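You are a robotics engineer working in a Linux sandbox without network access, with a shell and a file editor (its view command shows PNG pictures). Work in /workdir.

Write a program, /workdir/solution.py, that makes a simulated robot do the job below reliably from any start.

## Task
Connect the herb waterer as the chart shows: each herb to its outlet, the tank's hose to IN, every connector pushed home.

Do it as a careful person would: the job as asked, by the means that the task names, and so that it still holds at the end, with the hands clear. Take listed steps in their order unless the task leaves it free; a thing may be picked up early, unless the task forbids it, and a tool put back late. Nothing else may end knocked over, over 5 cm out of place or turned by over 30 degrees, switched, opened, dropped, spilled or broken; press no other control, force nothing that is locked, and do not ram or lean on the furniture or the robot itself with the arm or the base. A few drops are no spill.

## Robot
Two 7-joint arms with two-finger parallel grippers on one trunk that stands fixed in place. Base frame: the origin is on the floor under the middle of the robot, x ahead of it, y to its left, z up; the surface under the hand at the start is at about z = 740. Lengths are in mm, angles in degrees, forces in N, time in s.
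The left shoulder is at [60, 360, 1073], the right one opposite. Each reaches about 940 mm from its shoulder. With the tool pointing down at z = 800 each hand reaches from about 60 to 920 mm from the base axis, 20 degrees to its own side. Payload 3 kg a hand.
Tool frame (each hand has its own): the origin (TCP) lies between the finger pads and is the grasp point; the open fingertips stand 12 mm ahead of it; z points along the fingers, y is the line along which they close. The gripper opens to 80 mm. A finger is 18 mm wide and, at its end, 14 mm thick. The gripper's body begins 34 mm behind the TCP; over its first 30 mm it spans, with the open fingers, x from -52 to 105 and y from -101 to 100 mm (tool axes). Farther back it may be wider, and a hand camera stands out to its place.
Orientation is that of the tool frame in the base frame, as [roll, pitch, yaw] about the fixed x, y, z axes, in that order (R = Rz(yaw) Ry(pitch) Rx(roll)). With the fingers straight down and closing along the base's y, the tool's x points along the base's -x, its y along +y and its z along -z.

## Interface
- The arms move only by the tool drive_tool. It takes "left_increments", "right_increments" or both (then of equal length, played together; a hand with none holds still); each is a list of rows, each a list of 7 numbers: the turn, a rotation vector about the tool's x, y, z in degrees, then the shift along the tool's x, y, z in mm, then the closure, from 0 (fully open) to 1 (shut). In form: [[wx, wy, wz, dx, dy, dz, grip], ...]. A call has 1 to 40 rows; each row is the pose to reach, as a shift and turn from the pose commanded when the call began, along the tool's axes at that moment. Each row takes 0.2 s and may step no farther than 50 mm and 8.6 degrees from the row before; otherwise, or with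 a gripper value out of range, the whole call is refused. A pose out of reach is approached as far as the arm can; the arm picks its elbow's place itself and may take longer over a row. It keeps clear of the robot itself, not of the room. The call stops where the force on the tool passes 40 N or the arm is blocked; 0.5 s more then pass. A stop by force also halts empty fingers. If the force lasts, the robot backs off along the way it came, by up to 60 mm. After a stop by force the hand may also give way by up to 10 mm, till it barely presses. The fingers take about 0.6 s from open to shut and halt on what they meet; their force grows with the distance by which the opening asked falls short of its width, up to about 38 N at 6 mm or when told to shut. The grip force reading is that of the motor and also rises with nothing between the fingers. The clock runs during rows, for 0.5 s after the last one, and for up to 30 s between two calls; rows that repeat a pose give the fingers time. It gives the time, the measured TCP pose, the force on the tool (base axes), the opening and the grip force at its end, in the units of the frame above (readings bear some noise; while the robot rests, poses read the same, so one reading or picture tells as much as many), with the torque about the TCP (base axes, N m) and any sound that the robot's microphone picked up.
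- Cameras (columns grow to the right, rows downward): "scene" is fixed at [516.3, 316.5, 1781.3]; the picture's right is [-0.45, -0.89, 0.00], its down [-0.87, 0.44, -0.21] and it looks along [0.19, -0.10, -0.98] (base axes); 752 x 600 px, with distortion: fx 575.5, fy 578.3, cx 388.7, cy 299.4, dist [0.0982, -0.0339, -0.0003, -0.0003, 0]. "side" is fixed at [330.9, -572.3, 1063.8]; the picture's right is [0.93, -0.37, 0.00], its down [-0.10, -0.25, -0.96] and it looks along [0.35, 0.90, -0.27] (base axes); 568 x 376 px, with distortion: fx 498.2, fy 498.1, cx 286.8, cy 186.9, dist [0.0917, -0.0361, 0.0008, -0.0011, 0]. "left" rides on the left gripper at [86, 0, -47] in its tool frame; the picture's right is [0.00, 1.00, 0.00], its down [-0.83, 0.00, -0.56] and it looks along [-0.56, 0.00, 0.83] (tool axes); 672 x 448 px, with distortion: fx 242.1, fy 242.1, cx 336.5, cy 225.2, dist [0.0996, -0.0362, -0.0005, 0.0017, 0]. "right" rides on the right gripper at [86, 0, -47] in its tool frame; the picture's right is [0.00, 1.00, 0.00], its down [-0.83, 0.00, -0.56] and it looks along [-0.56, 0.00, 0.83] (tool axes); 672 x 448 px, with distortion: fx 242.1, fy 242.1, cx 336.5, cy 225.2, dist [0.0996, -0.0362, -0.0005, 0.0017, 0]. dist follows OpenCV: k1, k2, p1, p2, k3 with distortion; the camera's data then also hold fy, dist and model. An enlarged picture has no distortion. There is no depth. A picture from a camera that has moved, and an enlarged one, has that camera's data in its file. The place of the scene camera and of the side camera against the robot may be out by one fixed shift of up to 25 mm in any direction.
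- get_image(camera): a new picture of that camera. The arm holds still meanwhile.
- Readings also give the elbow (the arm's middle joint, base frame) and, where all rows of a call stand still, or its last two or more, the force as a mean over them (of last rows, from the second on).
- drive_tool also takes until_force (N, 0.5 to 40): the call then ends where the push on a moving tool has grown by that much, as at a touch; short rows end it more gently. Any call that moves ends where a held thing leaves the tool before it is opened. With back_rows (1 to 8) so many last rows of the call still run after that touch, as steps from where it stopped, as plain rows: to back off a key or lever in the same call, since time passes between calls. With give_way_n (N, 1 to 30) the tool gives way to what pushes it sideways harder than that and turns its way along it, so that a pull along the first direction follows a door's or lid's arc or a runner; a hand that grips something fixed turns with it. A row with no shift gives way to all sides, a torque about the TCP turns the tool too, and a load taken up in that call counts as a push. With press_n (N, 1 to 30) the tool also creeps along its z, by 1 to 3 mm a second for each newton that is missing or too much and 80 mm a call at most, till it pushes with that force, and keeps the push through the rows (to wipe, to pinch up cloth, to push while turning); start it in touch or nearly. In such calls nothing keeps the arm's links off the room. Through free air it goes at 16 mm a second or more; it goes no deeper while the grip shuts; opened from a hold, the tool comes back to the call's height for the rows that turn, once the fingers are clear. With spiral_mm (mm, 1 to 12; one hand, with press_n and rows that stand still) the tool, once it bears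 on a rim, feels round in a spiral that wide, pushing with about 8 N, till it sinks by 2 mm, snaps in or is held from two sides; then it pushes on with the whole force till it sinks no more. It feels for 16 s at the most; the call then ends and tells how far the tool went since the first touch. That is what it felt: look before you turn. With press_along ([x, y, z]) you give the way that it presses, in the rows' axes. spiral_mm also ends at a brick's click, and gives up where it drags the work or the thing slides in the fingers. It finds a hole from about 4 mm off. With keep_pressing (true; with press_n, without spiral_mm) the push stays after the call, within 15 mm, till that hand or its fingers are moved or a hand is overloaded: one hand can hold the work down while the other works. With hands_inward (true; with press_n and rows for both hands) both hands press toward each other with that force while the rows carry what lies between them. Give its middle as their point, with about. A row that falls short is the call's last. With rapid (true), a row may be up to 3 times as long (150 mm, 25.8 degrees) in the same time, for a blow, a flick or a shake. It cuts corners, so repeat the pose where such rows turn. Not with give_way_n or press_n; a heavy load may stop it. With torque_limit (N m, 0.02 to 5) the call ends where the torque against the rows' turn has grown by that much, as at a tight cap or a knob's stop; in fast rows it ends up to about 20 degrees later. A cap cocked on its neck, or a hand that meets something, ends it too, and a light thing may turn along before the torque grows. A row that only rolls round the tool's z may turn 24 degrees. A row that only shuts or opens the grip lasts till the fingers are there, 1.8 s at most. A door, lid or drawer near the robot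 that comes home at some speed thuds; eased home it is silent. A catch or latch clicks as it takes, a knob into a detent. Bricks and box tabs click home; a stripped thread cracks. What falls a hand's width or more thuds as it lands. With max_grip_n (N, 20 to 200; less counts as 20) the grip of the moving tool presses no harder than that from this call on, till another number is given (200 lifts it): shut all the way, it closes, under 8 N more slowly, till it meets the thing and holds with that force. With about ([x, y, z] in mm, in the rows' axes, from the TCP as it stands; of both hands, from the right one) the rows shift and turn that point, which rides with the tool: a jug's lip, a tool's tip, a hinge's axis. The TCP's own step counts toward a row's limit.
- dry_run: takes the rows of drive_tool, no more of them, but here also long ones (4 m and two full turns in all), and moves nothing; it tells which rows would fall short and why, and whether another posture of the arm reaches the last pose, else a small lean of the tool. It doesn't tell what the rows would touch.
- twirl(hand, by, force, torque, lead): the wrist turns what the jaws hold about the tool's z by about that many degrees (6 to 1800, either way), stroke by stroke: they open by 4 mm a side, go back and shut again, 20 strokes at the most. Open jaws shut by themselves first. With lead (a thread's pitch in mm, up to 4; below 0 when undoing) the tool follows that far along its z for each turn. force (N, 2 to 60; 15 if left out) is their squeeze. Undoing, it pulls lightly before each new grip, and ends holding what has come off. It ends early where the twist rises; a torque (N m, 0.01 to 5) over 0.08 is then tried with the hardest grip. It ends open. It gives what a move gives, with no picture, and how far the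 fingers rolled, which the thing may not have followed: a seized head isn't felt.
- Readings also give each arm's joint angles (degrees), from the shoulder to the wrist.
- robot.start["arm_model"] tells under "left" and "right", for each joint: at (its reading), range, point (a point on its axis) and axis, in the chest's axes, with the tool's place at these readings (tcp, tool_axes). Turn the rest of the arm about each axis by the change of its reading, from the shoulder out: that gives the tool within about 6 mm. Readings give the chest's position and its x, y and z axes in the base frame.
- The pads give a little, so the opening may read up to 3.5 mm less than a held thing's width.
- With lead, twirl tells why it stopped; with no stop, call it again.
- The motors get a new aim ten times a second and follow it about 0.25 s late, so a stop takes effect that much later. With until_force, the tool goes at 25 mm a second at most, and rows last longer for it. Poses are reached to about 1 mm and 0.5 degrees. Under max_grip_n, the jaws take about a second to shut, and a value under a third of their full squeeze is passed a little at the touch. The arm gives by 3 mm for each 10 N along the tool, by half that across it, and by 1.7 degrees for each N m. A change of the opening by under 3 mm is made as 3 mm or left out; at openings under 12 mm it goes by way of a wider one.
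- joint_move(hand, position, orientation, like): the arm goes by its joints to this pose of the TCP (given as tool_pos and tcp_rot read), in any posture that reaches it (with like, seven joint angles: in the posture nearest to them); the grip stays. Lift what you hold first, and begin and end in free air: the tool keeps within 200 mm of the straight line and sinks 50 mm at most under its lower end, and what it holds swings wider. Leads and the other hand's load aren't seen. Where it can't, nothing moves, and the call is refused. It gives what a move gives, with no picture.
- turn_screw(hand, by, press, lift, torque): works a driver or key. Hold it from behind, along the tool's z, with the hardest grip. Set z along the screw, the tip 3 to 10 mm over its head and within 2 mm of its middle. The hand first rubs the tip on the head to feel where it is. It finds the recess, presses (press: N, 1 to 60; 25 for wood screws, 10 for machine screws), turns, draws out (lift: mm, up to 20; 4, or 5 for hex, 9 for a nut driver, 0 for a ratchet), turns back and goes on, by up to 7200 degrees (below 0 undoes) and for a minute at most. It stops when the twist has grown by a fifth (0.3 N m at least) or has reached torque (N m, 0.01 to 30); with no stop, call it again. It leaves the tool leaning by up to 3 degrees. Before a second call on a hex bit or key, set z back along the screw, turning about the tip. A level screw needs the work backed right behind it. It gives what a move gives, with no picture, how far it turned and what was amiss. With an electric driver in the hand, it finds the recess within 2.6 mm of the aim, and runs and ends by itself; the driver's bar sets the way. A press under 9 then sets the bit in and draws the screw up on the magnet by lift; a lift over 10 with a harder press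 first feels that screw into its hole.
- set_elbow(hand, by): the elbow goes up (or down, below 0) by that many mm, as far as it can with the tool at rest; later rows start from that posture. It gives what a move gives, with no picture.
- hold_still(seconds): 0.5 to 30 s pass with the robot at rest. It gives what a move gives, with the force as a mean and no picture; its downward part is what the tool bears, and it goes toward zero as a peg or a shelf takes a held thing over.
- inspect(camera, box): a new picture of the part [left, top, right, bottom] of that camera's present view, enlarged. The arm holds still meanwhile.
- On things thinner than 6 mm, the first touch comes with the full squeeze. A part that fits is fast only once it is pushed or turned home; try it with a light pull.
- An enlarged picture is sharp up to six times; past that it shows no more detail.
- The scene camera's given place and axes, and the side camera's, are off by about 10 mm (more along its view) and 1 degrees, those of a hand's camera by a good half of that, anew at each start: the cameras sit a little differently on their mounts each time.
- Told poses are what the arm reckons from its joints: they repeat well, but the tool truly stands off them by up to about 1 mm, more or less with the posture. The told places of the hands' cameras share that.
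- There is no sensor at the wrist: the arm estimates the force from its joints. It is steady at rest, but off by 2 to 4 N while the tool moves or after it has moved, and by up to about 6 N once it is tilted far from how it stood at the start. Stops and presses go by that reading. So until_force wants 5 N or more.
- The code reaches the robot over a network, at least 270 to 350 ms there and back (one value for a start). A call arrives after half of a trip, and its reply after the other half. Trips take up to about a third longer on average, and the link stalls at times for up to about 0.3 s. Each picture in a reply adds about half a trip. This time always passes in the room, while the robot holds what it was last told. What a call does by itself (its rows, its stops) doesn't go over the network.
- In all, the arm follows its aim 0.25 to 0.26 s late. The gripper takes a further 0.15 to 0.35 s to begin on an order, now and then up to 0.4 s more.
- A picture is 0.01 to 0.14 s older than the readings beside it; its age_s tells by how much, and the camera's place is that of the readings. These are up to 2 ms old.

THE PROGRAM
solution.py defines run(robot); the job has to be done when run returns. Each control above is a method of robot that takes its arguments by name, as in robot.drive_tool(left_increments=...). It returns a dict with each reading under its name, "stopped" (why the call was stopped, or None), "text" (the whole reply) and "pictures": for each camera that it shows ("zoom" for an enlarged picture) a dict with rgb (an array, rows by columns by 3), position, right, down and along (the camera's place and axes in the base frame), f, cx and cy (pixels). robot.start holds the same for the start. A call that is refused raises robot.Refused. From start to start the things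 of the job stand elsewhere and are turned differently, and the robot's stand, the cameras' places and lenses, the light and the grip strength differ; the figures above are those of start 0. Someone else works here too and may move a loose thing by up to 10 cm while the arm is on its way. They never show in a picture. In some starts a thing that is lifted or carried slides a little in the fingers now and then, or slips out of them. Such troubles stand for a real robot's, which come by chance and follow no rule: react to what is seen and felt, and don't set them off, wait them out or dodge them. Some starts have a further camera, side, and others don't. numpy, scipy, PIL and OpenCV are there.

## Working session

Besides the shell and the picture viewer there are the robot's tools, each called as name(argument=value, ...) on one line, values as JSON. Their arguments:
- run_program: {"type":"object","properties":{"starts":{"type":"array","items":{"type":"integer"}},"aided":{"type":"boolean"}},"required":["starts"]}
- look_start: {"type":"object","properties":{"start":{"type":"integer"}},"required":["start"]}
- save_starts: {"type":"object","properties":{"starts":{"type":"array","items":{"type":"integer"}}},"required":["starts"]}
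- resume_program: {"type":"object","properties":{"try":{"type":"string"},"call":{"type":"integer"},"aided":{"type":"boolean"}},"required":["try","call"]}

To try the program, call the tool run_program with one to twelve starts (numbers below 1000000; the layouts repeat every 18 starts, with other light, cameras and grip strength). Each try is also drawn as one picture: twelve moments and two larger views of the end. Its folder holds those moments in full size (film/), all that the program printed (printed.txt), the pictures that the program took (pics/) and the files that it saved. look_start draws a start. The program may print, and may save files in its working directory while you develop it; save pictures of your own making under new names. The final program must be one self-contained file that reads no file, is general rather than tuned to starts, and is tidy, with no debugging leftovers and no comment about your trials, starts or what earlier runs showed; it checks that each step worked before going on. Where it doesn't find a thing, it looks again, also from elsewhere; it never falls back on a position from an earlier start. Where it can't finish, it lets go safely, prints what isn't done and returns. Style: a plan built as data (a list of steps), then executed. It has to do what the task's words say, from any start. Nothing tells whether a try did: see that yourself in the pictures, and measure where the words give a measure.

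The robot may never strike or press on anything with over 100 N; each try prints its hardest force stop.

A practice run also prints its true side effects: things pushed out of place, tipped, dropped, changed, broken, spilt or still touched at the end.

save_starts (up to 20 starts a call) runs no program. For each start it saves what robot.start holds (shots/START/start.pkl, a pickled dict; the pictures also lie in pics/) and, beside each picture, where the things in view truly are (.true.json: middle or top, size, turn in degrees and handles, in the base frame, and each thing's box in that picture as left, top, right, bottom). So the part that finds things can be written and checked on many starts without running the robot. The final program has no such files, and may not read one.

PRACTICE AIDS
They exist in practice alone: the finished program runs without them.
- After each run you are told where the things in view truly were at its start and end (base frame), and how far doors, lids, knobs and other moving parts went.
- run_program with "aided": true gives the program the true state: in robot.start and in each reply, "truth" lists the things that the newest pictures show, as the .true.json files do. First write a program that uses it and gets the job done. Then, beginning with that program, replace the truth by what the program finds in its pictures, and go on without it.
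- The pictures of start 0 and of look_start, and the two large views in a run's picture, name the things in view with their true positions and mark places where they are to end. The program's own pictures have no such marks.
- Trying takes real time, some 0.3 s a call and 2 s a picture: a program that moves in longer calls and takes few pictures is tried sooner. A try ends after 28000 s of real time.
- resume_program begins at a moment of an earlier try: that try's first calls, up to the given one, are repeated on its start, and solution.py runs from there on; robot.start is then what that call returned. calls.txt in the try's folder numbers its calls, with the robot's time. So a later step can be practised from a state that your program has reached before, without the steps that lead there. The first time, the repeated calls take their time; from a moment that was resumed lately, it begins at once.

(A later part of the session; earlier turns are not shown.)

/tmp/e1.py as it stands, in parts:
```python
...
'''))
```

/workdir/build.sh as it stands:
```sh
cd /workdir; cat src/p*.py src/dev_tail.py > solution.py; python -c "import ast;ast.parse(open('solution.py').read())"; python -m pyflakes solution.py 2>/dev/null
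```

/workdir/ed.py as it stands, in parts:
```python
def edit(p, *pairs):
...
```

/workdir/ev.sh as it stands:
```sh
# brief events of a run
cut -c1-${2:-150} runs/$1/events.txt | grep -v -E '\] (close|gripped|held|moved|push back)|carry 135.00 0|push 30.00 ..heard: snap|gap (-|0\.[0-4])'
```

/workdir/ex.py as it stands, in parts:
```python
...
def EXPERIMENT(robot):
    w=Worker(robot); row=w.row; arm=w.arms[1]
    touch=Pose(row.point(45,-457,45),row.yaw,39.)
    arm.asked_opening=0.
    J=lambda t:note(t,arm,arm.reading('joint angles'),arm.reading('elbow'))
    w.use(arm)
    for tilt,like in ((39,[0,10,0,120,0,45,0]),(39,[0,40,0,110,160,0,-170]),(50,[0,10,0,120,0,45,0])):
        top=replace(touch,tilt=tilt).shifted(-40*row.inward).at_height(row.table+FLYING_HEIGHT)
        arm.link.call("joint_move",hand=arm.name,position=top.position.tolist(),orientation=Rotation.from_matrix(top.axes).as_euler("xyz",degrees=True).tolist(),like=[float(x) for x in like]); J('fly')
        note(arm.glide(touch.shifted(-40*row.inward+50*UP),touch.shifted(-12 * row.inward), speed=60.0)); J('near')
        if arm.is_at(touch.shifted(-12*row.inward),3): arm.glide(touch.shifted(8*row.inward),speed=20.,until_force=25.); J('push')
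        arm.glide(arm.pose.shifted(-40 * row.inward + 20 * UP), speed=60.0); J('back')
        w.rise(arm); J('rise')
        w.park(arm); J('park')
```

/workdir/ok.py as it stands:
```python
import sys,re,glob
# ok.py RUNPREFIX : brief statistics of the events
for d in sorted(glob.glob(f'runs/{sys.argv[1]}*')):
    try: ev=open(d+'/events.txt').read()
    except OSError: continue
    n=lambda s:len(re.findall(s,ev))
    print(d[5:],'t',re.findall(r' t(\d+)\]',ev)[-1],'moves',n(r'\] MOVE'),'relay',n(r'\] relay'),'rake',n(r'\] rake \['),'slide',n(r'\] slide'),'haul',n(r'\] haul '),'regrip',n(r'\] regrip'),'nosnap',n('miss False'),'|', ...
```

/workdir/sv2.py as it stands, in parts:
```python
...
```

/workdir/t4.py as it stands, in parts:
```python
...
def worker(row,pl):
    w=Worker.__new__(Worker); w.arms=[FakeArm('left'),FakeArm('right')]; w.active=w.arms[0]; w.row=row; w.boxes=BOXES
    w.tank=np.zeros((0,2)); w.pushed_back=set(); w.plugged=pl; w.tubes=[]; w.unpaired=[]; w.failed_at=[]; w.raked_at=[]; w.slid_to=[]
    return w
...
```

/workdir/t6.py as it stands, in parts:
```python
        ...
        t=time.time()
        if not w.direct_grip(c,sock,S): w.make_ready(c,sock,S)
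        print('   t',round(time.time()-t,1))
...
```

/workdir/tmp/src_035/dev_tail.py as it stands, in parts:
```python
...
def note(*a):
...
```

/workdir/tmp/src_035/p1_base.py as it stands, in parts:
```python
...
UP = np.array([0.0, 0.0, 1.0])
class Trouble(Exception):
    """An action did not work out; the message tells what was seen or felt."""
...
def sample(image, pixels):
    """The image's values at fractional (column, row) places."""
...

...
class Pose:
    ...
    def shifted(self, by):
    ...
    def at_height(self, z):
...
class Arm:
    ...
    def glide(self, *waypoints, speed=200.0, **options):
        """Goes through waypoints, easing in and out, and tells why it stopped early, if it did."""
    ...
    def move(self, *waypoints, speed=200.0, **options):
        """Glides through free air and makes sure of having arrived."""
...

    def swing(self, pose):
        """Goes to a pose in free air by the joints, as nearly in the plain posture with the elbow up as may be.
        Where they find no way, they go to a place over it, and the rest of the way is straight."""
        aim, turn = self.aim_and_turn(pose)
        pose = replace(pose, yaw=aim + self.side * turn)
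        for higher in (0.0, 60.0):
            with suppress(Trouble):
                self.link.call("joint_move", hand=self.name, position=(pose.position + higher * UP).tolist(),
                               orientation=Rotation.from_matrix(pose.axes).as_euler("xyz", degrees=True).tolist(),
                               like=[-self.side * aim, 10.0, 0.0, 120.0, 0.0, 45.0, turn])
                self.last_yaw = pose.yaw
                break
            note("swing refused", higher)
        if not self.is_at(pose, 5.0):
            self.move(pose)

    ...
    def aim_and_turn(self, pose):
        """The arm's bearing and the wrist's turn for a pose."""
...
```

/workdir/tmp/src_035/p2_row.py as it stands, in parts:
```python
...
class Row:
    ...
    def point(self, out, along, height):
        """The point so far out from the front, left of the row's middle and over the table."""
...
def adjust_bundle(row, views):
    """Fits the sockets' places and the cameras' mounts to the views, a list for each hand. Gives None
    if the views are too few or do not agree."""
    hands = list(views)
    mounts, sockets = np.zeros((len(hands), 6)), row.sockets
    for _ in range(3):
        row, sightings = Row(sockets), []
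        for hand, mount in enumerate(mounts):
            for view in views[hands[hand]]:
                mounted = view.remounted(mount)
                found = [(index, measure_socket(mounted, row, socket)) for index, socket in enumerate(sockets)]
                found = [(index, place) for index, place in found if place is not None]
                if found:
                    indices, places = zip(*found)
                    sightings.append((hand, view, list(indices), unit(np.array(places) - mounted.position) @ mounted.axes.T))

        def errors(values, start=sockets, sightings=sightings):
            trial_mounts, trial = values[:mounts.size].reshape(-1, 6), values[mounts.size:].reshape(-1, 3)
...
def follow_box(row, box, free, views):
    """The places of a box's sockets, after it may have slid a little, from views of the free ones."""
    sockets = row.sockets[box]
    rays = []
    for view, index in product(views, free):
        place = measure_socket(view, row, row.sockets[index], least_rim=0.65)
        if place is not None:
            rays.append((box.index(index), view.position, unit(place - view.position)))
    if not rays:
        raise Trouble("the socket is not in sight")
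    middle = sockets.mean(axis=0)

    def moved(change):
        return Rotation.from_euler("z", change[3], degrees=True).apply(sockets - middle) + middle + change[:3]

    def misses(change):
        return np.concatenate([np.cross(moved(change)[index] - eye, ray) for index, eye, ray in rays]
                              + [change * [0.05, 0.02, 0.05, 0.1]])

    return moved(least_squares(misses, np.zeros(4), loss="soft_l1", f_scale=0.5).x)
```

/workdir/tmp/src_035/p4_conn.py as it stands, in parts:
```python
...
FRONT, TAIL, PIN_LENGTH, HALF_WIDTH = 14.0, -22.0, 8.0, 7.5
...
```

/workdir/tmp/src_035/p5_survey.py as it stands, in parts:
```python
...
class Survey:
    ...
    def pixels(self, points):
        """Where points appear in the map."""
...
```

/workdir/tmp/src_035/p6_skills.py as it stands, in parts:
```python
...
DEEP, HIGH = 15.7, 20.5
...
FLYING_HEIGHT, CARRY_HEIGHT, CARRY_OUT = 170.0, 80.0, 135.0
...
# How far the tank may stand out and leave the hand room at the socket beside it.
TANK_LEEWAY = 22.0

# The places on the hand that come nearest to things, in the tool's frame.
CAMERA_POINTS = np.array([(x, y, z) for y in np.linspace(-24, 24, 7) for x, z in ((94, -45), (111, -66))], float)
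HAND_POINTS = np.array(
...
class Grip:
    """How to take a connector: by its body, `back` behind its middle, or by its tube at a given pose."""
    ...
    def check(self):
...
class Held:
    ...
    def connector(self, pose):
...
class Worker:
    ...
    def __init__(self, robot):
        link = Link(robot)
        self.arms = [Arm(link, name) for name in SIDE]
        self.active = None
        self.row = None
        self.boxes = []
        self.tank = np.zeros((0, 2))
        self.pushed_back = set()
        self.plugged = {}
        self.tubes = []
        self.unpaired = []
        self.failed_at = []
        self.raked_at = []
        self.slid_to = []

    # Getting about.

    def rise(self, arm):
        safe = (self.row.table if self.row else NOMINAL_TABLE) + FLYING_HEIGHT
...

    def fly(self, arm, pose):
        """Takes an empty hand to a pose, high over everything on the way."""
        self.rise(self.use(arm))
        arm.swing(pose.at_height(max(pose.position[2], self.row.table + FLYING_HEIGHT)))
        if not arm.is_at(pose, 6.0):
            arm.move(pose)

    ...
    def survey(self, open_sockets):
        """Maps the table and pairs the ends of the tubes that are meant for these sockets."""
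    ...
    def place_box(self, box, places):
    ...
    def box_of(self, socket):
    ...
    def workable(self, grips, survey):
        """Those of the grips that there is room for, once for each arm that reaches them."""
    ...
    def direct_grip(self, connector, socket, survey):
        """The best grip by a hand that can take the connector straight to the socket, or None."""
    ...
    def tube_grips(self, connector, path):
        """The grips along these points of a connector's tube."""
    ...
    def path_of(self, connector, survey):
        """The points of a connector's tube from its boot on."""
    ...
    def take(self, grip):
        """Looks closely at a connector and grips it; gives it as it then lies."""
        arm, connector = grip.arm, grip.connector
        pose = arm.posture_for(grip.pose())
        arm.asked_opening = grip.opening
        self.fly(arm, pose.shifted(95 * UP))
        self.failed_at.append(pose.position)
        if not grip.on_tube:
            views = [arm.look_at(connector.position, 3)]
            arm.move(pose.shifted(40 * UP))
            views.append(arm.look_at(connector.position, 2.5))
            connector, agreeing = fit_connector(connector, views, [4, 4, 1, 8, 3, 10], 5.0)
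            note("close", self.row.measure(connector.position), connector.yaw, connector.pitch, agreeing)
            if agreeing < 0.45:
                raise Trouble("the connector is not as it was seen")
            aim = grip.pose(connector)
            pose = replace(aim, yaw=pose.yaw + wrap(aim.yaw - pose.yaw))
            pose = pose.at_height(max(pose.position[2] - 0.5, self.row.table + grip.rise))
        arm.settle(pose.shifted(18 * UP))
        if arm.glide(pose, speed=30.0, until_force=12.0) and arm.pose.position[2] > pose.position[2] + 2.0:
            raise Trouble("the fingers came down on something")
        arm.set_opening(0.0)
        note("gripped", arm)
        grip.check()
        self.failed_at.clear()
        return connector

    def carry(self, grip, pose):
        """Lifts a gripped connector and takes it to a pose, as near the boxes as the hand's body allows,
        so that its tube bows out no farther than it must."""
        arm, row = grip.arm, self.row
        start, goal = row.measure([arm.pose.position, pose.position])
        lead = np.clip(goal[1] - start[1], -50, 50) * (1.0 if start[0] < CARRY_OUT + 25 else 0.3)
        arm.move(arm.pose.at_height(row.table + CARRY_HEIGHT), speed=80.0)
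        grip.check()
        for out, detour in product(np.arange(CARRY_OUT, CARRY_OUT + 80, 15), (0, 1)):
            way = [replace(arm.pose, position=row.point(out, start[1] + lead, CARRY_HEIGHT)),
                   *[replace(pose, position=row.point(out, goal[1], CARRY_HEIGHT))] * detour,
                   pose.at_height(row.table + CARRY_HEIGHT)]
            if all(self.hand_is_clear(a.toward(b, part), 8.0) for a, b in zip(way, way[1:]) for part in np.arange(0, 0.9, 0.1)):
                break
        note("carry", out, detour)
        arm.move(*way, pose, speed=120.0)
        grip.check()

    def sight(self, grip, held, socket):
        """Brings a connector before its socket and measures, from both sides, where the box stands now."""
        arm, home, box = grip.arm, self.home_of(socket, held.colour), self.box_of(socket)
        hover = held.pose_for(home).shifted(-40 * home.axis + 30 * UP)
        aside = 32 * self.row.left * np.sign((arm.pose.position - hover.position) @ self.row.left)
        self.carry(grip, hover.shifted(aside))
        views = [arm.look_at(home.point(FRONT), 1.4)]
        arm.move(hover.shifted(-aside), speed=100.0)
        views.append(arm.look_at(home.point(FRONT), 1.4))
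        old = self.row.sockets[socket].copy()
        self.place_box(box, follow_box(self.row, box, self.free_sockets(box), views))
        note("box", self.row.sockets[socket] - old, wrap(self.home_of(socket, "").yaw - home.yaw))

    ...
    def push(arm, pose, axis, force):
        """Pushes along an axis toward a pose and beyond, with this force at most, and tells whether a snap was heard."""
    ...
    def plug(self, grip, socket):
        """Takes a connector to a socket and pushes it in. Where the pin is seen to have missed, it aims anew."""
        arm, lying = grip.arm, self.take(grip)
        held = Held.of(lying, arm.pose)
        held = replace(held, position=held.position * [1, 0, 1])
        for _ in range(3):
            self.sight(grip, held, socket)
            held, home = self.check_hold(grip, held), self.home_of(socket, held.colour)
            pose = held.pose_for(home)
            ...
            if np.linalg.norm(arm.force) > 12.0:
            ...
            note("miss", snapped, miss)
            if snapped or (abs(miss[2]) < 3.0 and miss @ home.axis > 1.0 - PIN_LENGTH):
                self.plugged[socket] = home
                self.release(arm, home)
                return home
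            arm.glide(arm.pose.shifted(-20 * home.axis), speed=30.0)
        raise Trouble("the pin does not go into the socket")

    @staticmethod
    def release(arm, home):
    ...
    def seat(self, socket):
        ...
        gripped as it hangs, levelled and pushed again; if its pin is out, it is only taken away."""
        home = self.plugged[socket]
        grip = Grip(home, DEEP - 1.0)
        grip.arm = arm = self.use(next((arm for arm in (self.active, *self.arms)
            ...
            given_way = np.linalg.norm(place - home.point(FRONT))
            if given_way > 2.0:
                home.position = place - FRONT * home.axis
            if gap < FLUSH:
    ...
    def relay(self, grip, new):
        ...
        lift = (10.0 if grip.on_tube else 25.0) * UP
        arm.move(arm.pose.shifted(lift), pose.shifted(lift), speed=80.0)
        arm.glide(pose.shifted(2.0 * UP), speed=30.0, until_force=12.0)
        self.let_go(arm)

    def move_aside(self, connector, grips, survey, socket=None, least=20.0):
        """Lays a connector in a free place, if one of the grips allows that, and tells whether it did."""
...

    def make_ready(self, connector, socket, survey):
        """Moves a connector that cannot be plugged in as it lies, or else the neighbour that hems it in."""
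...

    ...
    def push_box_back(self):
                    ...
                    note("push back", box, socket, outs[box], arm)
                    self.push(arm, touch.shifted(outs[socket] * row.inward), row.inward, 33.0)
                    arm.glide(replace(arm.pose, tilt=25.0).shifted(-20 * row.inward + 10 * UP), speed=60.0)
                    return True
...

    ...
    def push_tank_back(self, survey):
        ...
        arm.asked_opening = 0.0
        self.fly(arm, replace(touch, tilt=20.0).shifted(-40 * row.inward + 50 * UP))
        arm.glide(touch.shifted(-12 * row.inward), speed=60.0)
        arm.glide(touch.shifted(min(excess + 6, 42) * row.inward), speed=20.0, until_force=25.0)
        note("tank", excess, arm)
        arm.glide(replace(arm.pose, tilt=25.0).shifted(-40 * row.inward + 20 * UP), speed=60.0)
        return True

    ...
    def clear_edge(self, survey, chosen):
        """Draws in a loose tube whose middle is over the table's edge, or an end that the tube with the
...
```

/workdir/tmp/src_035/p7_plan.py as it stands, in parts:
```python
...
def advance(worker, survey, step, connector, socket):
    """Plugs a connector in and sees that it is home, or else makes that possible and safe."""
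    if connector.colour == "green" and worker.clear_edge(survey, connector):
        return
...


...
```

```bash
cd /workdir && cat >> /tmp/e1.py <<'E'
edit('src/p1_base.py',
('''    def swing(self, pose):
        """Goes to a pose in free air by the joints, as nearly in the plain posture with the elbow up as may be.
        Where they find no way, they go to a place over it, and the rest of the way is straight."""
        aim, turn = self.aim_and_turn(pose)
        pose = replace(pose, yaw=aim + self.side * turn)
''','''    def swing(self, pose, flipped=False):
        """Goes to a pose in free air by the joints, as nearly in the plain posture with the elbow up as may be,
        or with the wrist flipped over, which lets a near hand lean far back. Where they find no way, they
        go to a place over the pose, and the rest of the way is straight."""
        aim, turn = self.aim_and_turn(pose)
        pose = replace(pose, yaw=aim + self.side * turn)
        posture = [40.0, 0.0, 110.0, 160.0, 0.0, turn - 170] if flipped else [10.0, 0.0, 120.0, 0.0, 45.0, turn]
'''),
("like=[-self.side * aim, 10.0, 0.0, 120.0, 0.0, 45.0, turn])","like=[-self.side * aim, *posture])"))
edit('src/p2_row.py',
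("    return moved(least_squares(misses, np.zeros(4), loss=\"soft_l1\", f_scale=0.5).x)",
'''    change = least_squares(misses, np.zeros(4), loss="soft_l1", f_scale=0.5).x
    if abs(change[2]) > 4.0:
        raise Trouble("the sockets are not at their height")
    return moved(change)'''))
edit('src/p6_skills.py',
('''TANK_LEEWAY = 22.0
''','''TANK_LEEWAY = 22.0
# The pull at which a tube counts as caught; a box slides at a little more.
CAUGHT = 8.0
'''),
('''        self.slid_to = []

''','''        self.slid_to = []
        self.pulled_out_for = []
        self.trail = []

'''),
('''    def fly(self, arm, pose):''','''    def fly(self, arm, pose, flipped=False):'''),
('''self.row.table + FLYING_HEIGHT)))
''','''self.row.table + FLYING_HEIGHT)), flipped)
'''),
('''        self.fly(arm, pose.shifted(95 * UP))
        self.failed_at.append(pose.position)
''','''        self.failed_at.append(pose.position)
        self.fly(arm, pose.shifted(95 * UP))
'''),
('''        self.failed_at.clear()
        return connector
''','''        self.failed_at, self.trail = [], []
        return connector

    def tow(self, grip, *poses):
        """Moves what is gripped through poses, feeling for a pull. If that comes, it goes back the way it came."""
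        arm = grip.arm
        for pose in poses:
            self.trail.append(arm.pose)
            for _ in range(2):
                stopped = arm.glide(pose, speed=100.0, until_force=CAUGHT)
                note("tow", arm, stopped and stopped[:60]) if stopped else None
                grip.check()
                if not stopped:
                    break
            if stopped or np.linalg.norm(arm.force) > CAUGHT + 1.0:
                note("caught", arm)
                arm.glide(*self.trail[:0:-1], self.trail[0].shifted(2 * UP), speed=80.0)
                self.failed_at.append(self.trail[0].position)
                raise Trouble("the tube is caught")
'''),
('''        arm.move(arm.pose.at_height(row.table + CARRY_HEIGHT), speed=80.0)
        grip.check()
''','''        self.tow(grip, arm.pose.at_height(row.table + CARRY_HEIGHT))
'''),
('''        arm.move(*way, pose, speed=120.0)
        grip.check()
''','''        self.tow(grip, *way[:-1], pose)
'''),
('''        arm.move(hover.shifted(-aside), speed=100.0)
''','''        self.tow(grip, hover.shifted(-aside))
'''),
('''            if snapped or (abs(miss[2]) < 3.0 and miss @ home.axis > 1.0 - PIN_LENGTH):
                self.plugged[socket] = home
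                self.release(arm, home)
                return home
            arm.glide(arm.pose.shifted(-20 * home.axis), speed=30.0)
        raise Trouble("the pin does not go into the socket")
''','''            if snapped or (abs(miss[2]) < 3.0 and miss @ home.axis > 1.0 - PIN_LENGTH) or not self.draw_back(arm, home):
                self.plugged[socket] = home
                self.release(arm, home)
                return home
        raise Trouble("the pin does not go into the socket")

    @staticmethod
    def draw_back(arm, home):
        """Draws a connector back from its socket with a light pull, and tells whether it came."""
        arm.glide(arm.pose.shifted(-2 * home.axis))
        stopped = arm.glide(arm.pose.shifted(-18 * home.axis), speed=15.0, until_force=6.0)
        note("drawn back", arm, stopped)
        return not stopped
'''),
('''            if given_way > 2.0:
                home.position''','''            if given_way > 5.0:
                self.place_box(box, self.row.sockets[box] + place - self.row.sockets[socket])
            elif given_way > 2.0:
                home.position'''),
('''        home = self.plugged[socket]
        grip = Grip(home, DEEP - 1.0)''','''        home, box = self.plugged[socket], self.box_of(socket)
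        grip = Grip(home, DEEP - 1.0)'''),
('''        arm.move(arm.pose.shifted(lift), pose.shifted(lift), speed=80.0)
''','''        self.tow(grip, arm.pose.shifted(lift), pose.shifted(lift))
'''),
('''    def make_ready(self''','''    def pull_out(self, connector, socket, survey):
        """Pulls a connector out by its tube if the plugged hose lies over it, or would be hooked by it on
        its way to the socket; tells whether it did."""
        inlets = [place for place, each in self.plugged.items() if each.colour == "blue"]
        if not inlets or self.pulled_out_for.count(socket) >= 2:
            return False
        path = self.path_of(connector, survey)
        body = [connector.point(along) + HALF_WIDTH * UP for along in np.linspace(FRONT, TAIL, 10)]
        points = np.vstack([body, path[:50 if socket < inlets[0] else 0]])
        under = np.flatnonzero(sample(survey.blue.astype(np.float32), survey.pixels(points)) > 0.5)
        if not len(under):
            return False
        self.pulled_out_for.append(socket)
        beyond = path[max(under[-1] - len(body), 0) + 4:][:40]
        least = np.linalg.norm(points[under[-1]] - connector.point(FRONT + PIN_LENGTH)) + 25
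        note("pull out", under, least)
        return self.move_aside(connector, self.workable(self.tube_grips(connector, beyond), survey), survey, socket, least)

    def make_ready(self'''),
('''                    self.push(arm, touch.shifted(outs[socket] * row.inward), row.inward, 33.0)
''','''                    for _ in range(3):
                        self.push(arm, touch.shifted(outs[socket] * row.inward), row.inward, 33.0)
                        if (arm.pose.position - touch.position) @ row.inward > outs[socket] - 5.0:
                            break
'''),
('''        self.fly(arm, replace(touch, tilt=20.0).shifted(-40 * row.inward + 50 * UP))
''','''        self.fly(arm, touch.shifted(-40 * row.inward + 50 * UP), flipped=touch.position[0] < 600)
'''),
('''        arm.glide(replace(arm.pose, tilt=25.0).shifted(-40 * row.inward + 20 * UP), speed=60.0)
''','''        arm.glide(arm.pose.shifted(-40 * row.inward + 20 * UP), speed=60.0)
'''))
edit('src/p7_plan.py',('''    if connector.colour == "green" and worker.clear_edge(survey, connector):''',
'''    if connector.colour == "green" and (worker.clear_edge(survey, connector) or worker.pull_out(connector, socket, survey)):'''))
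edit('t4.py',("w.slid_to=[]","w.slid_to=[]; w.pulled_out_for=[]"))
edit('t6.py',("        if not w.direct_grip(c,sock,S): w.make_ready(c,sock,S)","        if not w.pull_out(c,sock,S) and not w.direct_grip(c,sock,S): w.make_ready(c,sock,S)"))
E
PYTHONPATH=. python /tmp/e1.py && python t6.py 035_start111 7 8 9 10; python tj.py 035_start111 279-290 | cut -c1-60
```

```text
7 plugged [0, 5, 10, 4] n 7 edge 282 sure [28, 50, 28] unp 0 tank [  19. -393.] t 3.6
    ORDER 178 [((8,), 92), ((1, 7), 171), ((2, 3), 245), ((6, 9), 226)]
   -> the tank's hose to 8 [ 98.7 -45.5   7.5] 89 None t 0.1
   crossed []
    ORDER 178 [((8,), 92), ((1, 7), 171), ((2, 3), 245), ((6, 9), 226)]
    rake [ 83.3 -49.5  19.5] right
   t 0.1
8 plugged [0, 5, 10, 4] n 7 edge 282 sure [48, 48, 90] unp 0 tank [  18. -394.] t 3.8
    ORDER 159 [((8,), 105), ((1, 7), 170), ((2, 3), 245), ((6, 9), 226)]
   -> the tank's hose to 8 [141.8 -53.5   7.5] 104 ('right', 20.5) t 0.1
   crossed []
    ORDER 159 [((8,), 105), ((1, 7), 170), ((2, 3), 245), ((6, 9), 226)]
   t 0.0
9 plugged [0, 5, 10, 4, 8] n 6 edge 281 sure [81, 90, 81] unp 0 tank [  16. -394.] t 2.8
    ORDER 145 [((1, 7), 170), ((2, 3), 244), ((6, 9), 224)]
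   -> pot 2 to outlet 5  1 [178.  349.8   7.5] 78 ('left', 15.7) t 0.0
   crossed [(np.float64(129.0), np.float64(-237.0))]
    ORDER 145 [((1, 7), 170), ((2, 3), 244), ((6, 9), 224)]
   t 0.0
10 plugged [0, 5, 10, 4, 8, 1] n 5 edge 281 sure [60, 60, 83] unp 0 tank [  16. -394.] t 2.7
   -> pot 2 to outlet 5  7 [ 128.5 -231.     7.5] 280 None t 0.0
   crossed [(np.float64(128.0), np.float64(-231.0))]
    pull out [2 3] 46.10710217964758
    relay 7 right 15.7 9.0 0.0 True [ 144.3 -165.4   14.4] [ 165.  -200.     7.5] 280.24951752867605
   t 0.1
279 532.5 shift<push         l  660  284  788 |  180   25  1
280 534.4 set_opening<releas l  660  285  789 |  180   26  1
281 536.3 release<plug       l  656  284  814 |  180   26  1
282 538.4 gap_at<seat        l  621  285  875 | -180   10 -1
284 541.6 swing<fly          l  506   26 1169 |  180   -8 -1
290 550.2 swing<park         l  350  430 1080 | -180   -0  1
```

```bash
cd /workdir && sed -i 's/connector.point(FRONT + PIN_LENGTH)) + 25/connector.point(FRONT + PIN_LENGTH)) + 40/' src/p6_skills.py && echo "RESUME=('035_start111',283)" > ex.py && cat src/p*.py src/dev_tail.py exh.py ex.py > solution.py
```

```text
(no output)
```

resume_program(try="035_start111", call=283, aided=true)

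```text
start 111: the program ran to its end; ended at 1036 s after 241 calls; force stops 0; side effects: none; picture: runs/039_start111/film.png
truly, at the start (base frame, mm): black tube middle [436.0, 13.0, 743.0]; green connector middle [437.0, 310.0, 748.0], turned 168.0 degrees; green connector middle [434.0, -283.0, 748.0], turned 175.0 degrees; black tube middle [466.0, 93.0, 743.0]; green connector middle [444.0, 389.0, 748.0], turned 172.0 degrees; green connector middle [488.0, -203.0, 748.0], turned 180.0 degrees; black tube middle [525.0, -70.0, 743.0]; green connector middle [502.0, 226.0, 748.0], turned 145.0 degrees; green connector middle [554.0, -366.0, 748.0], turned 166.0 degrees; black tube middle [533.0, 90.0, 743.0]; green connector middle [505.0, 385.0, 748.0], turned 164.0 degrees; green connector middle [554.0, -207.0, 748.0], turned 179.0 degrees; black tube middle [614.0, 82.0, 743.0]; green connector middle [626.0, 378.0, 748.0], turned 158.0 degrees; green connector middle [601.0, -215.0, 748.0], turned 103.0 degrees; blue hose middle [601.0, -236.0, 746.0]
truly, at the end (base frame, mm): black tube middle [516.0, 145.0, 758.0]; green connector middle [668.0, 185.0, 780.0], turned -61.0 degrees; green connector middle [668.0, 98.0, 780.0], turned 152.0 degrees; black tube middle [518.0, -94.0, 757.0]; green connector middle [668.0, -16.0, 780.0], turned -3.0 degrees; green connector middle [667.0, -185.0, 780.0], turned -141.0 degrees; black tube middle [536.0, -112.0, 757.0]; green connector middle [668.0, 60.0, 780.0], turned -74.0 degrees; green connector middle [667.0, -285.0, 780.0], turned -158.0 degrees; black tube middle [535.0, 116.0, 756.0]; green connector middle [668.0, 284.0, 780.0], turned -6.0 degrees; green connector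 middle [668.0, -54.0, 780.0], turned 173.0 degrees; black tube middle [540.0, 205.0, 755.0]; green connector middle [668.0, 384.0, 780.0], turned -14.0 degrees; green connector middle [668.0, 22.0, 780.0], turned 147.0 degrees; blue hose middle [583.0, -254.0, 754.0]
pot 4 to outlet 4 (from the left): the fingers came down on something
All connectors are home.
```

```bash
cd /workdir; sh ev.sh 039_start111 170
```

```text
[289 p5 t542] MOVE pot 2 to outlet 5 7 [ 127.6 -232.1    7.5] 280 31 [31, 31, 51] 5 280.00
[289 p5 t542] pull out [2 3] 61.09
[289 p5 t542] relay 7 right 15.70 9.00 0.00 True [ 142.6 -171.3   14.4] [ 165.  -180.     7.5] 280.15
[307 p10 t578] MOVE pot 2 to outlet 5 7 [ 160.8 -179.4    7.6] 288 68 [68, 81, 68] 5 280.00
[322 p14 t613] box [-1.  -0.1  0.1] -0.31
[327 p15 t626] miss True [ 0.9 -0.3 -0.6]
[337 p21 t634] ORDER 250 [((6, 9), 228), ((2, 3), 244)]
[337 p21 t634] MOVE pot 4 to outlet 4 9 [ 196.1 -235.7    7.6] 285 90 [90, 90] 4 280.00
[352 p25 t670] box [ 1.  -0.  -0.2] -0.19
[356 p26 t682] miss True [ 0.1 -0.1 -0.4]
[366 p32 t691] MOVE pot 4 to outlet 4 6 [222.3 251.6   7.6] 85 41 [41, 41] 3 279.00
[366 p32 t691] relay 6 left 15.70 9.00 0.00 True [227.5  12.9  14.4] [175.  220.    7.5] 85.10
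[371 p32 t708] PRINT pot 4 to outlet 4 (from the left): the fingers came down on something
[380 p37 t717] MOVE pot 4 to outlet 4 6 [222.6 250.2   7.6] 86 61 [61, 61] 3 280.00
[380 p37 t717] relay 6 right 15.70 9.00 0.00 True [230.8 -15.8  14.4] [175.  210.    7.5] 86.49
[399 p42 t753] MOVE pot 4 to outlet 4 6 [215.7 206.8   7.6] 78 90 [90, 90] 3 280.00
[415 p46 t800] box [0.6 0.3 0. ] -0.36
[420 p47 t812] miss True [-0.6 -0.4 -0.9]
[430 p53 t822] ORDER 1 [((2, 3), 258)]
[430 p53 t822] MOVE pot 3 to outlet 1 2 [241.  265.8   7.6] 86 90 [90] 2 280.00
[445 p57 t860] box [ 1.2  0.  -1. ] 0.29
[450 p58 t872] miss True [-0.  -0.3  0. ]
[460 p64 t885] MOVE pot 3 to outlet 1 3 [ 258.3 -301.3    7.6] 280 90 [90] 1 280.00
[475 p68 t932] box [ 2.  -0.2 -0.1] -0.48
[479 p69 t944] miss True [-1.1 -0.3  0.3]
[523 p81 t1032] PRINT All connectors are home.
```

```bash
cd /workdir && sh build.sh; rm -rf tmp/src_040; cp -r src tmp/src_040
```

```text
(no output)
```

run_program(starts=[228,232,225,219], aided=true)

```text
start 228: the program ran to its end; ended at 1022 s after 507 calls; force stops 0; side effects: none; picture: runs/040_start228/film.png
truly, at the start (base frame, mm): black tube middle [538.0, -29.0, 743.0]; green connector middle [549.0, 268.0, 748.0], turned 166.0 degrees; green connector middle [528.0, -325.0, 748.0], turned 174.0 degrees; black tube middle [577.0, 132.0, 743.0]; green connector middle [564.0, 428.0, 748.0], turned 171.0 degrees; green connector middle [589.0, -165.0, 748.0], turned 178.0 degrees; black tube middle [712.0, -58.0, 743.0]; green connector middle [745.0, 237.0, 748.0], turned 162.0 degrees; green connector middle [679.0, -353.0, 748.0], turned 169.0 degrees; black tube middle [660.0, 114.0, 744.0]; green connector middle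 [679.0, 410.0, 748.0], turned -2.0 degrees; green connector middle [643.0, -183.0, 748.0], turned 179.0 degrees; black tube middle [668.0, 0.0, 743.0]; green connector middle [699.0, 295.0, 748.0], turned 158.0 degrees; green connector middle [639.0, -295.0, 748.0], turned 167.0 degrees; blue hose middle [734.0, -244.0, 745.0]
truly, at the end (base frame, mm): black tube middle [665.0, 56.0, 760.0]; green connector middle [768.0, 190.0, 780.0], turned -29.0 degrees; green connector middle [768.0, 97.0, 780.0], turned 142.0 degrees; black tube middle [660.0, 77.0, 761.0]; green connector middle [768.0, 290.0, 780.0], turned -68.0 degrees; green connector middle [768.0, -55.0, 780.0], turned 169.0 degrees; black tube middle [637.0, -111.0, 757.0]; green connector middle [768.0, 59.0, 780.0], turned 33.0 degrees; green connector middle [768.0, -285.0, 780.0], turned 142.0 degrees; black tube middle [630.0, -59.0, 756.0]; green connector middle [768.0, -16.0, 780.0], turned -20.0 degrees; green connector middle [767.0, -185.0, 780.0], turned -180.0 degrees; black tube middle [650.0, 183.0, 760.0]; green connector middle [768.0, 390.0, 780.0], turned 3.0 degrees; green connector middle [768.0, 21.0, 780.0], turned 163.0 degrees; blue hose middle [691.0, -258.0, 752.0]
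All connectors are home.

start 232: the program ran to its end; ended at 1088 s after 548 calls; force stops 0; side effects: none; picture: runs/040_start232/film.png
truly, at the start (base frame, mm): black tube middle [351.0, 29.0, 743.0]; green connector middle [346.0, 326.0, 748.0], turned 168.0 degrees; green connector middle [357.0, -268.0, 748.0], turned 176.0 degrees; black tube middle [395.0, 201.0, 743.0]; green connector middle [405.0, 498.0, 748.0], turned 164.0 degrees; green connector middle [384.0, -95.0, 748.0], turned 173.0 degrees; black tube middle [425.0, 6.0, 743.0]; green connector middle [425.0, 303.0, 748.0], turned 166.0 degrees; green connector middle [424.0, -290.0, 748.0], turned 175.0 degrees; black tube middle [555.0, 228.0, 743.0]; green connector middle [552.0, 524.0, 748.0], turned 155.0 degrees; green connector middle [567.0, -69.0, 748.0], turned 167.0 degrees; black tube middle [524.0, 124.0, 743.0]; green connector middle [504.0, 421.0, 748.0], turned 162.0 degrees; green connector middle [546.0, -172.0, 748.0], turned -180.0 degrees; blue hose middle [495.0, -194.0, 745.0]
truly, at the end (base frame, mm): black tube middle [415.0, 179.0, 758.0]; green connector middle [568.0, 234.0, 780.0], turned -20.0 degrees; green connector middle [568.0, 149.0, 780.0], turned 167.0 degrees; black tube middle [435.0, 164.0, 757.0]; green connector middle [568.0, 334.0, 780.0], turned 14.0 degrees; green connector middle [568.0, -3.0, 780.0], turned 155.0 degrees; black tube middle [417.0, -54.0, 758.0]; green connector middle [568.0, 35.0, 780.0], turned -44.0 degrees; green connector middle [567.0, -136.0, 780.0], turned 137.0 degrees; black tube middle [441.0, 256.0, 756.0]; green connector middle [568.0, 434.0, 779.0], turned 1.0 degrees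; green connector middle [568.0, 73.0, 780.0], turned -121.0 degrees; black tube middle [442.0, -64.0, 753.0]; green connector middle [568.0, 111.0, 780.0], turned 12.0 degrees; green connector middle [567.0, -236.0, 779.0], turned 161.0 degrees; blue hose middle [478.0, -204.0, 757.0]
pot 1 to outlet 3 (from the left): the fingers came down on something
All connectors are home.

start 225: the program ran to its end; ended at 1145 s after 573 calls; force stops 2, the hardest at 40 N; side effects: none; picture: runs/040_start225/film.png
truly, at the start (base frame, mm): black tube middle [335.0, -6.0, 743.0]; green connector middle [339.0, 291.0, 748.0], turned 167.0 degrees; green connector middle [331.0, -303.0, 748.0], turned 175.0 degrees; black tube middle [437.0, 196.0, 743.0]; green connector middle [492.0, 485.0, 748.0], turned 176.0 degrees; green connector middle [379.0, -94.0, 748.0], turned 165.0 degrees; black tube middle [430.0, -27.0, 744.0]; green connector middle [408.0, 266.0, 748.0], turned -76.0 degrees; green connector middle [429.0, -324.0, 748.0], turned 172.0 degrees; black tube middle [465.0, 98.0, 744.0]; green connector middle [439.0, 390.0, 748.0], turned -73.0 degrees; green connector middle [464.0, -198.0, 748.0], turned -180.0 degrees; black tube middle [489.0, 26.0, 743.0]; green connector middle [492.0, 323.0, 748.0], turned 166.0 degrees; green connector middle [486.0, -270.0, 748.0], turned 175.0 degrees; blue hose middle [518.0, -244.0, 745.0]
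truly, at the end (base frame, mm): black tube middle [453.0, -25.0, 763.0]; green connector middle [568.0, -15.0, 780.0], turned -32.0 degrees; green connector middle [568.0, -185.0, 780.0], turned 139.0 degrees; black tube middle [440.0, 116.0, 759.0]; green connector middle [568.0, 293.0, 780.0], turned -16.0 degrees; green connector middle [568.0, -53.0, 780.0], turned -149.0 degrees; black tube middle [437.0, -111.0, 756.0]; green connector middle [568.0, 60.0, 780.0], turned -78.0 degrees; green connector middle [568.0, -285.0, 780.0], turned 141.0 degrees; black tube middle [450.0, 195.0, 753.0]; green connector middle [568.0, 393.0, 780.0], turned 72.0 degrees; green connector middle [568.0, 23.0, 779.0], turned 161.0 degrees; black tube middle [450.0, 97.0, 761.0]; green connector middle [568.0, 193.0, 780.0], turned 89.0 degrees; green connector middle [568.0, 99.0, 780.0], turned 90.0 degrees; blue hose middle [489.0, -258.0, 752.0]
All connectors are home.

start 219: the program ran to its end; ended at 1116 s after 591 calls; force stops 9, the hardest at 43 N; side effects: none; picture: runs/040_start219/film.png
truly, at the start (base frame, mm): black tube middle [436.0, 13.0, 743.0]; green connector middle [437.0, 310.0, 748.0], turned 168.0 degrees; green connector middle [434.0, -283.0, 748.0], turned 175.0 degrees; black tube middle [466.0, 93.0, 743.0]; green connector middle [444.0, 389.0, 748.0], turned 172.0 degrees; green connector middle [488.0, -203.0, 748.0], turned 180.0 degrees; black tube middle [525.0, -70.0, 743.0]; green connector middle [502.0, 226.0, 748.0], turned 145.0 degrees; green connector middle [554.0, -366.0, 748.0], turned 166.0 degrees; black tube middle [533.0, 90.0, 743.0]; green connector middle [505.0, 385.0, 748.0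], turned 164.0 degrees; green connector middle [554.0, -207.0, 748.0], turned 179.0 degrees; black tube middle [614.0, 82.0, 743.0]; green connector middle [626.0, 378.0, 748.0], turned 158.0 degrees; green connector middle [601.0, -215.0, 748.0], turned 103.0 degrees; blue hose middle [601.0, -236.0, 746.0]
truly, at the end (base frame, mm): black tube middle [462.0, -29.0, 746.0]; green connector middle [532.0, 255.0, 748.0], turned -117.0 degrees; green connector middle [466.0, -322.0, 748.0], turned -171.0 degrees; black tube middle [440.0, 100.0, 743.0]; green connector middle [445.0, 396.0, 748.0], turned 180.0 degrees; green connector middle [465.0, -194.0, 748.0], turned -168.0 degrees; black tube middle [477.0, -137.0, 759.0]; green connector middle [570.0, 20.0, 779.0], turned 11.0 degrees; green connector middle [652.0, -277.0, 780.0], turned 179.0 degrees; black tube middle [494.0, 139.0, 750.0]; green connector middle [667.0, 285.0, 780.0], turned 58.0 degrees; green connector middle [518.0, -122.0, 748.0], turned -154.0 degrees; black tube middle [528.0, 176.0, 755.0]; green connector middle [668.0, 385.0, 780.0], turned -20.0 degrees; green connector middle [591.0, -11.0, 779.0], turned -113.0 degrees; blue hose middle [566.0, -270.0, 754.0]
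pot 2 to outlet 5 (from the left): the left hand was stopped: stopped in row 3 (left hand): the force on the tool passed its limit at 40 N (the readings are from after the stop); the commanded pose is now the measured one
pot 2 to outlet 5 (from the left): the left hand was stopped: stopped in row 3 (left hand): the force on the tool passed its limit at 40 N (the readings are from after the stop); the commanded pose is now the measured one
pot 2 to outlet 5 (from the left): the tube is caught
pot 2 to outlet 5 (from the left): the left hand was stopped: stopped in row 3 (left hand): the force on the tool passed its limit at 40 N (the readings are from after the stop); the commanded pose is now the measured one
pot 4 to outlet 4 (from the left): the left hand was stopped: stopped in row 3 (left hand): the force on the tool passed its limit at 40 N (the readings are from after the stop); the commanded pose is now the measured one
pot 4 to outlet 4 (from the left): the connector is not as it was seen
pot 4 to outlet 4 (from the left): the left hand was stopped: stopped in row 3 (left hand): the force on the tool passed its limit at 40 N (the readings are from after the stop); the commanded pose is now the measured one
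pot 4 to outlet 4 (from the left): the left hand was stopped: stopped in row 3 (left hand): the force on the tool passed its limit at 40 N (the readings are from after the stop); the commanded pose is now the measured one
pot 3 to outlet 1 (from the left): the connector is not as it was seen
pot 3 to outlet 1 (from the left): the connector is not as it was seen
pot 3 to outlet 1 (from the left): something is in the hand's way before the socket
pot 3 to outlet 1 (from the left): the left hand was stopped: stopped in row 3 (left hand): the force on the tool passed its limit at 40 N (the readings are from after the stop); the commanded pose is now the measured one
pot 1 to outlet 3 (from the left): the connector has not stayed in its socket
pot 5 to outlet 2 (from the left): the left hand was stopped: stopped in row 6 (left hand): the force on the tool passed its limit at 40 N (the readings are from after the stop); the commanded pose is now the measured one
Not done: pot 1 to outlet 3 (from the left); pot 2 to outlet 5 (from the left); pot 3 to outlet 1 (from the left); pot 4 to outlet 4 (from the left); pot 5 to outlet 2 (from the left)
```

```bash
cd /workdir; python ok.py 040; grep -h -E '\] (tow|caught|drawn|pull out|tank)' runs/040*/events.txt | cut -c1-170
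```

```text
040_start219 t 1111 moves 24 relay 13 rake 3 slide 0 haul 0 regrip 1 nosnap 0 | ['the left hand was stopped: stopped in row 3 (', 'the left hand was stopped: stopped in row 3 (', 'the tube is caught', 'the left hand was stopped: stopped in row 3 (', 'the left hand was stopped: stopped in row 3 (', 'the connector is not as it was seen', 'the left hand was stopped: stopped in row 3 (', 'the left hand was stopped: stopped in row 3 (', 'the connector is not as it was seen', 'the connector is not as it was seen', "something is in the hand's way before the soc", 'the left hand was stopped: stopped in row 3 (', 'the connector has not stayed in its socket', 'the left hand was stopped: stopped in row 6 (', 'pot 1 to outlet 3 (from the left); pot 2 to o']
040_start225 t 1142 moves 20 relay 1 rake 8 slide 0 haul 0 regrip 1 nosnap 0 | ['All connectors are home.']
040_start228 t 1018 moves 16 relay 0 rake 5 slide 0 haul 0 regrip 2 nosnap 1 | ['All connectors are home.']
040_start232 t 1085 moves 17 relay 3 rake 3 slide 0 haul 0 regrip 2 nosnap 1 | ['the fingers came down on something', 'All connectors are home.']
[62 p31 t105] tank 3.00 right [  43.9 -447.    55.5] [-0.3 38.9 -0.1] F[-0.9 -0.7  0.3] o0.0
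[299 p118 t569] pull out [10 11 12] 92.11
[373 p143 t719] tow right [  60.9 -111.9   82.3] [ 0.4 28.7 -0.4] F[-1.7 -1.5 -0.8] o13.9 stopped in row 2 (right hand): the force on the tool changed
[374 p143 t721] tow right [  61.2 -108.5   82.8] [-0.  28.6 -0.4] F[-1.  -1.8 -0.2] o13.9 stopped in row 2 (right hand): the force on the tool changed
[374 p143 t721] caught right [  61.2 -108.5   82.8] [-0.  28.6 -0.4] F[-1.  -1.8 -0.2] o13.9
[514 p201 t971] tow left [ 62.3 121.9  82.4] [-0.4 27.2 -0. ] F[-1.8 -0.9  1.2] o13.9 stopped in row 6 (left hand): the force on the tool changed 
[189 p79 t367] drawn back left [ 28.7 349.8  54.6] [ 0.5 26.  -0.2] F[-6.1  0.4 -1. ] o13.8 stopped in row 5 (left hand): the force on the tool changed by as much as was 
[311 p117 t602] drawn back right [  25.5 -320.2   54.4] [-0.1 26.1 -0.1] F[-6.6 -0.3  4.2] o13.7 stopped in row 3 (right hand): the force on the tool changed by as much a
```

```bash
cd /workdir && sh ev.sh 040_start219 150 | sed -n 18,62p; python sv2.py 040_start219:7,8,9,10,11,12,13,14,15
```

```text
[187 p79 t350] MOVE pot 5 to outlet 2 4 [203.  165.1   7.7] 98 90 [90, 90, 90, 90] 8 279.00
[202 p83 t388] box [ 0.4 -1.2 -0.6] -0.06
[207 p84 t402] miss True [ 7.9 -0.1 -1.1]
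[217 p90 t411] ORDER 193 [((8,), 91), ((1, 7), 167), ((2, 3), 243), ((6, 9), 219)]
[217 p90 t411] MOVE the tank's hose t 8 [ 96.6 -45.6   7.5] 87 None [90, 90, 90] 7 279.00
[217 p90 t411] rake [ 81.4 -49.6  19.5] right
[221 p90 t426] rake stopped right [107.6 -49.2  21.3] [-0.1 22.2  0.1] F[-0.5 -1.7 -0.4] o0.0
[230 p95 t435] ORDER 166 [((8,), 100), ((1, 7), 168), ((2, 3), 244), ((6, 9), 219)]
[230 p95 t435] MOVE the tank's hose t 8 [124.5 -48.3   7.5] 96 None [90, 90, 90] 7 279.00
[245 p99 t470] box [ 1.  -0.3  0.3] 0.47
[249 p100 t481] miss True [-0.   0.1 -0.3]
[253 p101 t487] gap 0.79 [-0.2 -0.5  0. ]
[256 p101 t494] regrip right [  22.4 -137.3   45.5] [ 0.4 31.4 -0.3] F[-0.8 -0.5  0.1] o14.2
[258 p101 t500] push 33.00 [] [ 0.5 -0.  -0.7] -0.30 [-4.4 -1.3 -2.5] [ 0.   0.1 -0.1]
[268 p107 t509] ORDER 155 [((1, 7), 167), ((2, 3), 243), ((6, 9), 219)]
[268 p107 t509] MOVE pot 2 to outlet 5 1 [176.7 345.8   7.5] 79 90 [90, 90, 90] 6 279.00
[284 p111 t548] box [ 1.4 -0.2 -0. ] 0.00
[289 p112 t560] miss True [ 0.  -0.1 -0.2]
[299 p118 t569] MOVE pot 2 to outlet 5 7 [ 116.7 -232.6    7.5] 272 90 [90, 90, 90] 5 278.00
[299 p118 t569] pull out [10 11 12] 92.11
[299 p118 t569] relay 7 left 15.70 9.00 0.00 True [ 138.6 -133.8   14.4] [ 175.  -160.     7.5] 272.21
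[321 p123 t622] push 33.00 [] [-6.9  0.5 -0.3] -0.70 [-5.  -2.8  0.2] [ 0.3 -0.1  0.1]
[322 p123 t627] push 33.00 [] [-5.5 -0.8  0.4] -1.20 [-7.8 -2.9  4.7] [0.2 0.1 0. ]
[323 p123 t631] push 33.00 [] [-5.3  0.2  0.6] -1.50 [-7.9 -3.9  4.7] [ 0.8 -0.2  0.5]
[331 p128 t638] MOVE pot 2 to outlet 5 7 [ 163.  -156.7    7.6] 293 34 [34, 34, 72, 35] 7 280.00
[331 p128 t638] relay None left 15.70 3.00 0.00 False [105.4 -17.9  15.7] [145.  -20.    7.5] 33.68
[336 p129 t655] PRINT pot 2 to outlet 5 (from the left): the left hand was stopped: stopped in row 3 (left hand): the force on the tool passed its lim
[345 p134 t662] MOVE pot 2 to outlet 5 7 [ 162.1 -157.1    7.6] 294 43 [43, 38, 82, 38] 7 278.00
[345 p134 t662] relay None left 20.50 3.00 0.00 False [100.1 -15.7  20.4] [135.  -20.    7.5] 34.76
[349 p135 t675] PRINT pot 2 to outlet 5 (from the left): the left hand was stopped: stopped in row 3 (left hand): the force on the tool passed its lim
[358 p140 t682] MOVE pot 2 to outlet 5 7 [ 162.3 -156.7    7.6] 294 42 [42, 42, 87, 44] 7 279.00
[373 p143 t719] tow right [  60.9 -111.9   82.3] [ 0.4 28.7 -0.4] F[-1.7 -1.5 -0.8] o13.9 stopped in row 2 (right hand): the force on the tool changed
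[374 p143 t721] tow right [  61.2 -108.5   82.8] [-0.  28.6 -0.4] F[-1.  -1.8 -0.2] o13.9 stopped in row 2 (right hand): the force on the tool changed
[374 p143 t721] caught right [  61.2 -108.5   82.8] [-0.  28.6 -0.4] F[-1.  -1.8 -0.2] o13.9
[375 p143 t725] PRINT pot 2 to outlet 5 (from the left): the tube is caught
[384 p148 t734] MOVE pot 2 to outlet 5 7 [ 161.4 -159.6    7.6] 295 51 [51, 49, 90, 49] 7 280.00
[384 p148 t734] relay None left 15.70 3.00 0.00 False [100.8 -15.3  15.6] [135.  -20.    7.5] 35.34
[389 p149 t751] PRINT pot 2 to outlet 5 (from the left): the left hand was stopped: stopped in row 3 (left hand): the force on the tool passed its lim
[398 p154 t758] ORDER 246 [((6, 9), 233), ((2, 3), 244)]
[398 p154 t758] MOVE pot 4 to outlet 4 9 [ 194.6 -236.4    7.6] 289 53 [57, 53, 90, 53] 7 279.00
[398 p154 t758] relay None left 15.70 9.00 0.00 False [106.3 -18.5  15.7] [135.  -20.    7.5] 30
[402 p155 t771] PRINT pot 4 to outlet 4 (from the left): the left hand was stopped: stopped in row 3 (left hand): the force on the tool passed its lim
[411 p160 t778] ORDER 246 [((6, 9), 233), ((2, 3), 244)]
[411 p160 t778] MOVE pot 4 to outlet 4 9 [ 194.3 -235.7    7.6] 289 59 [65, 59, 90, 59] 7 279.00
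[411 p160 t778] relay None right 20.50 9.00 0.00 False [ 85.8 -53.9  20.6] [155.   -0.    7.5] 32.65
```

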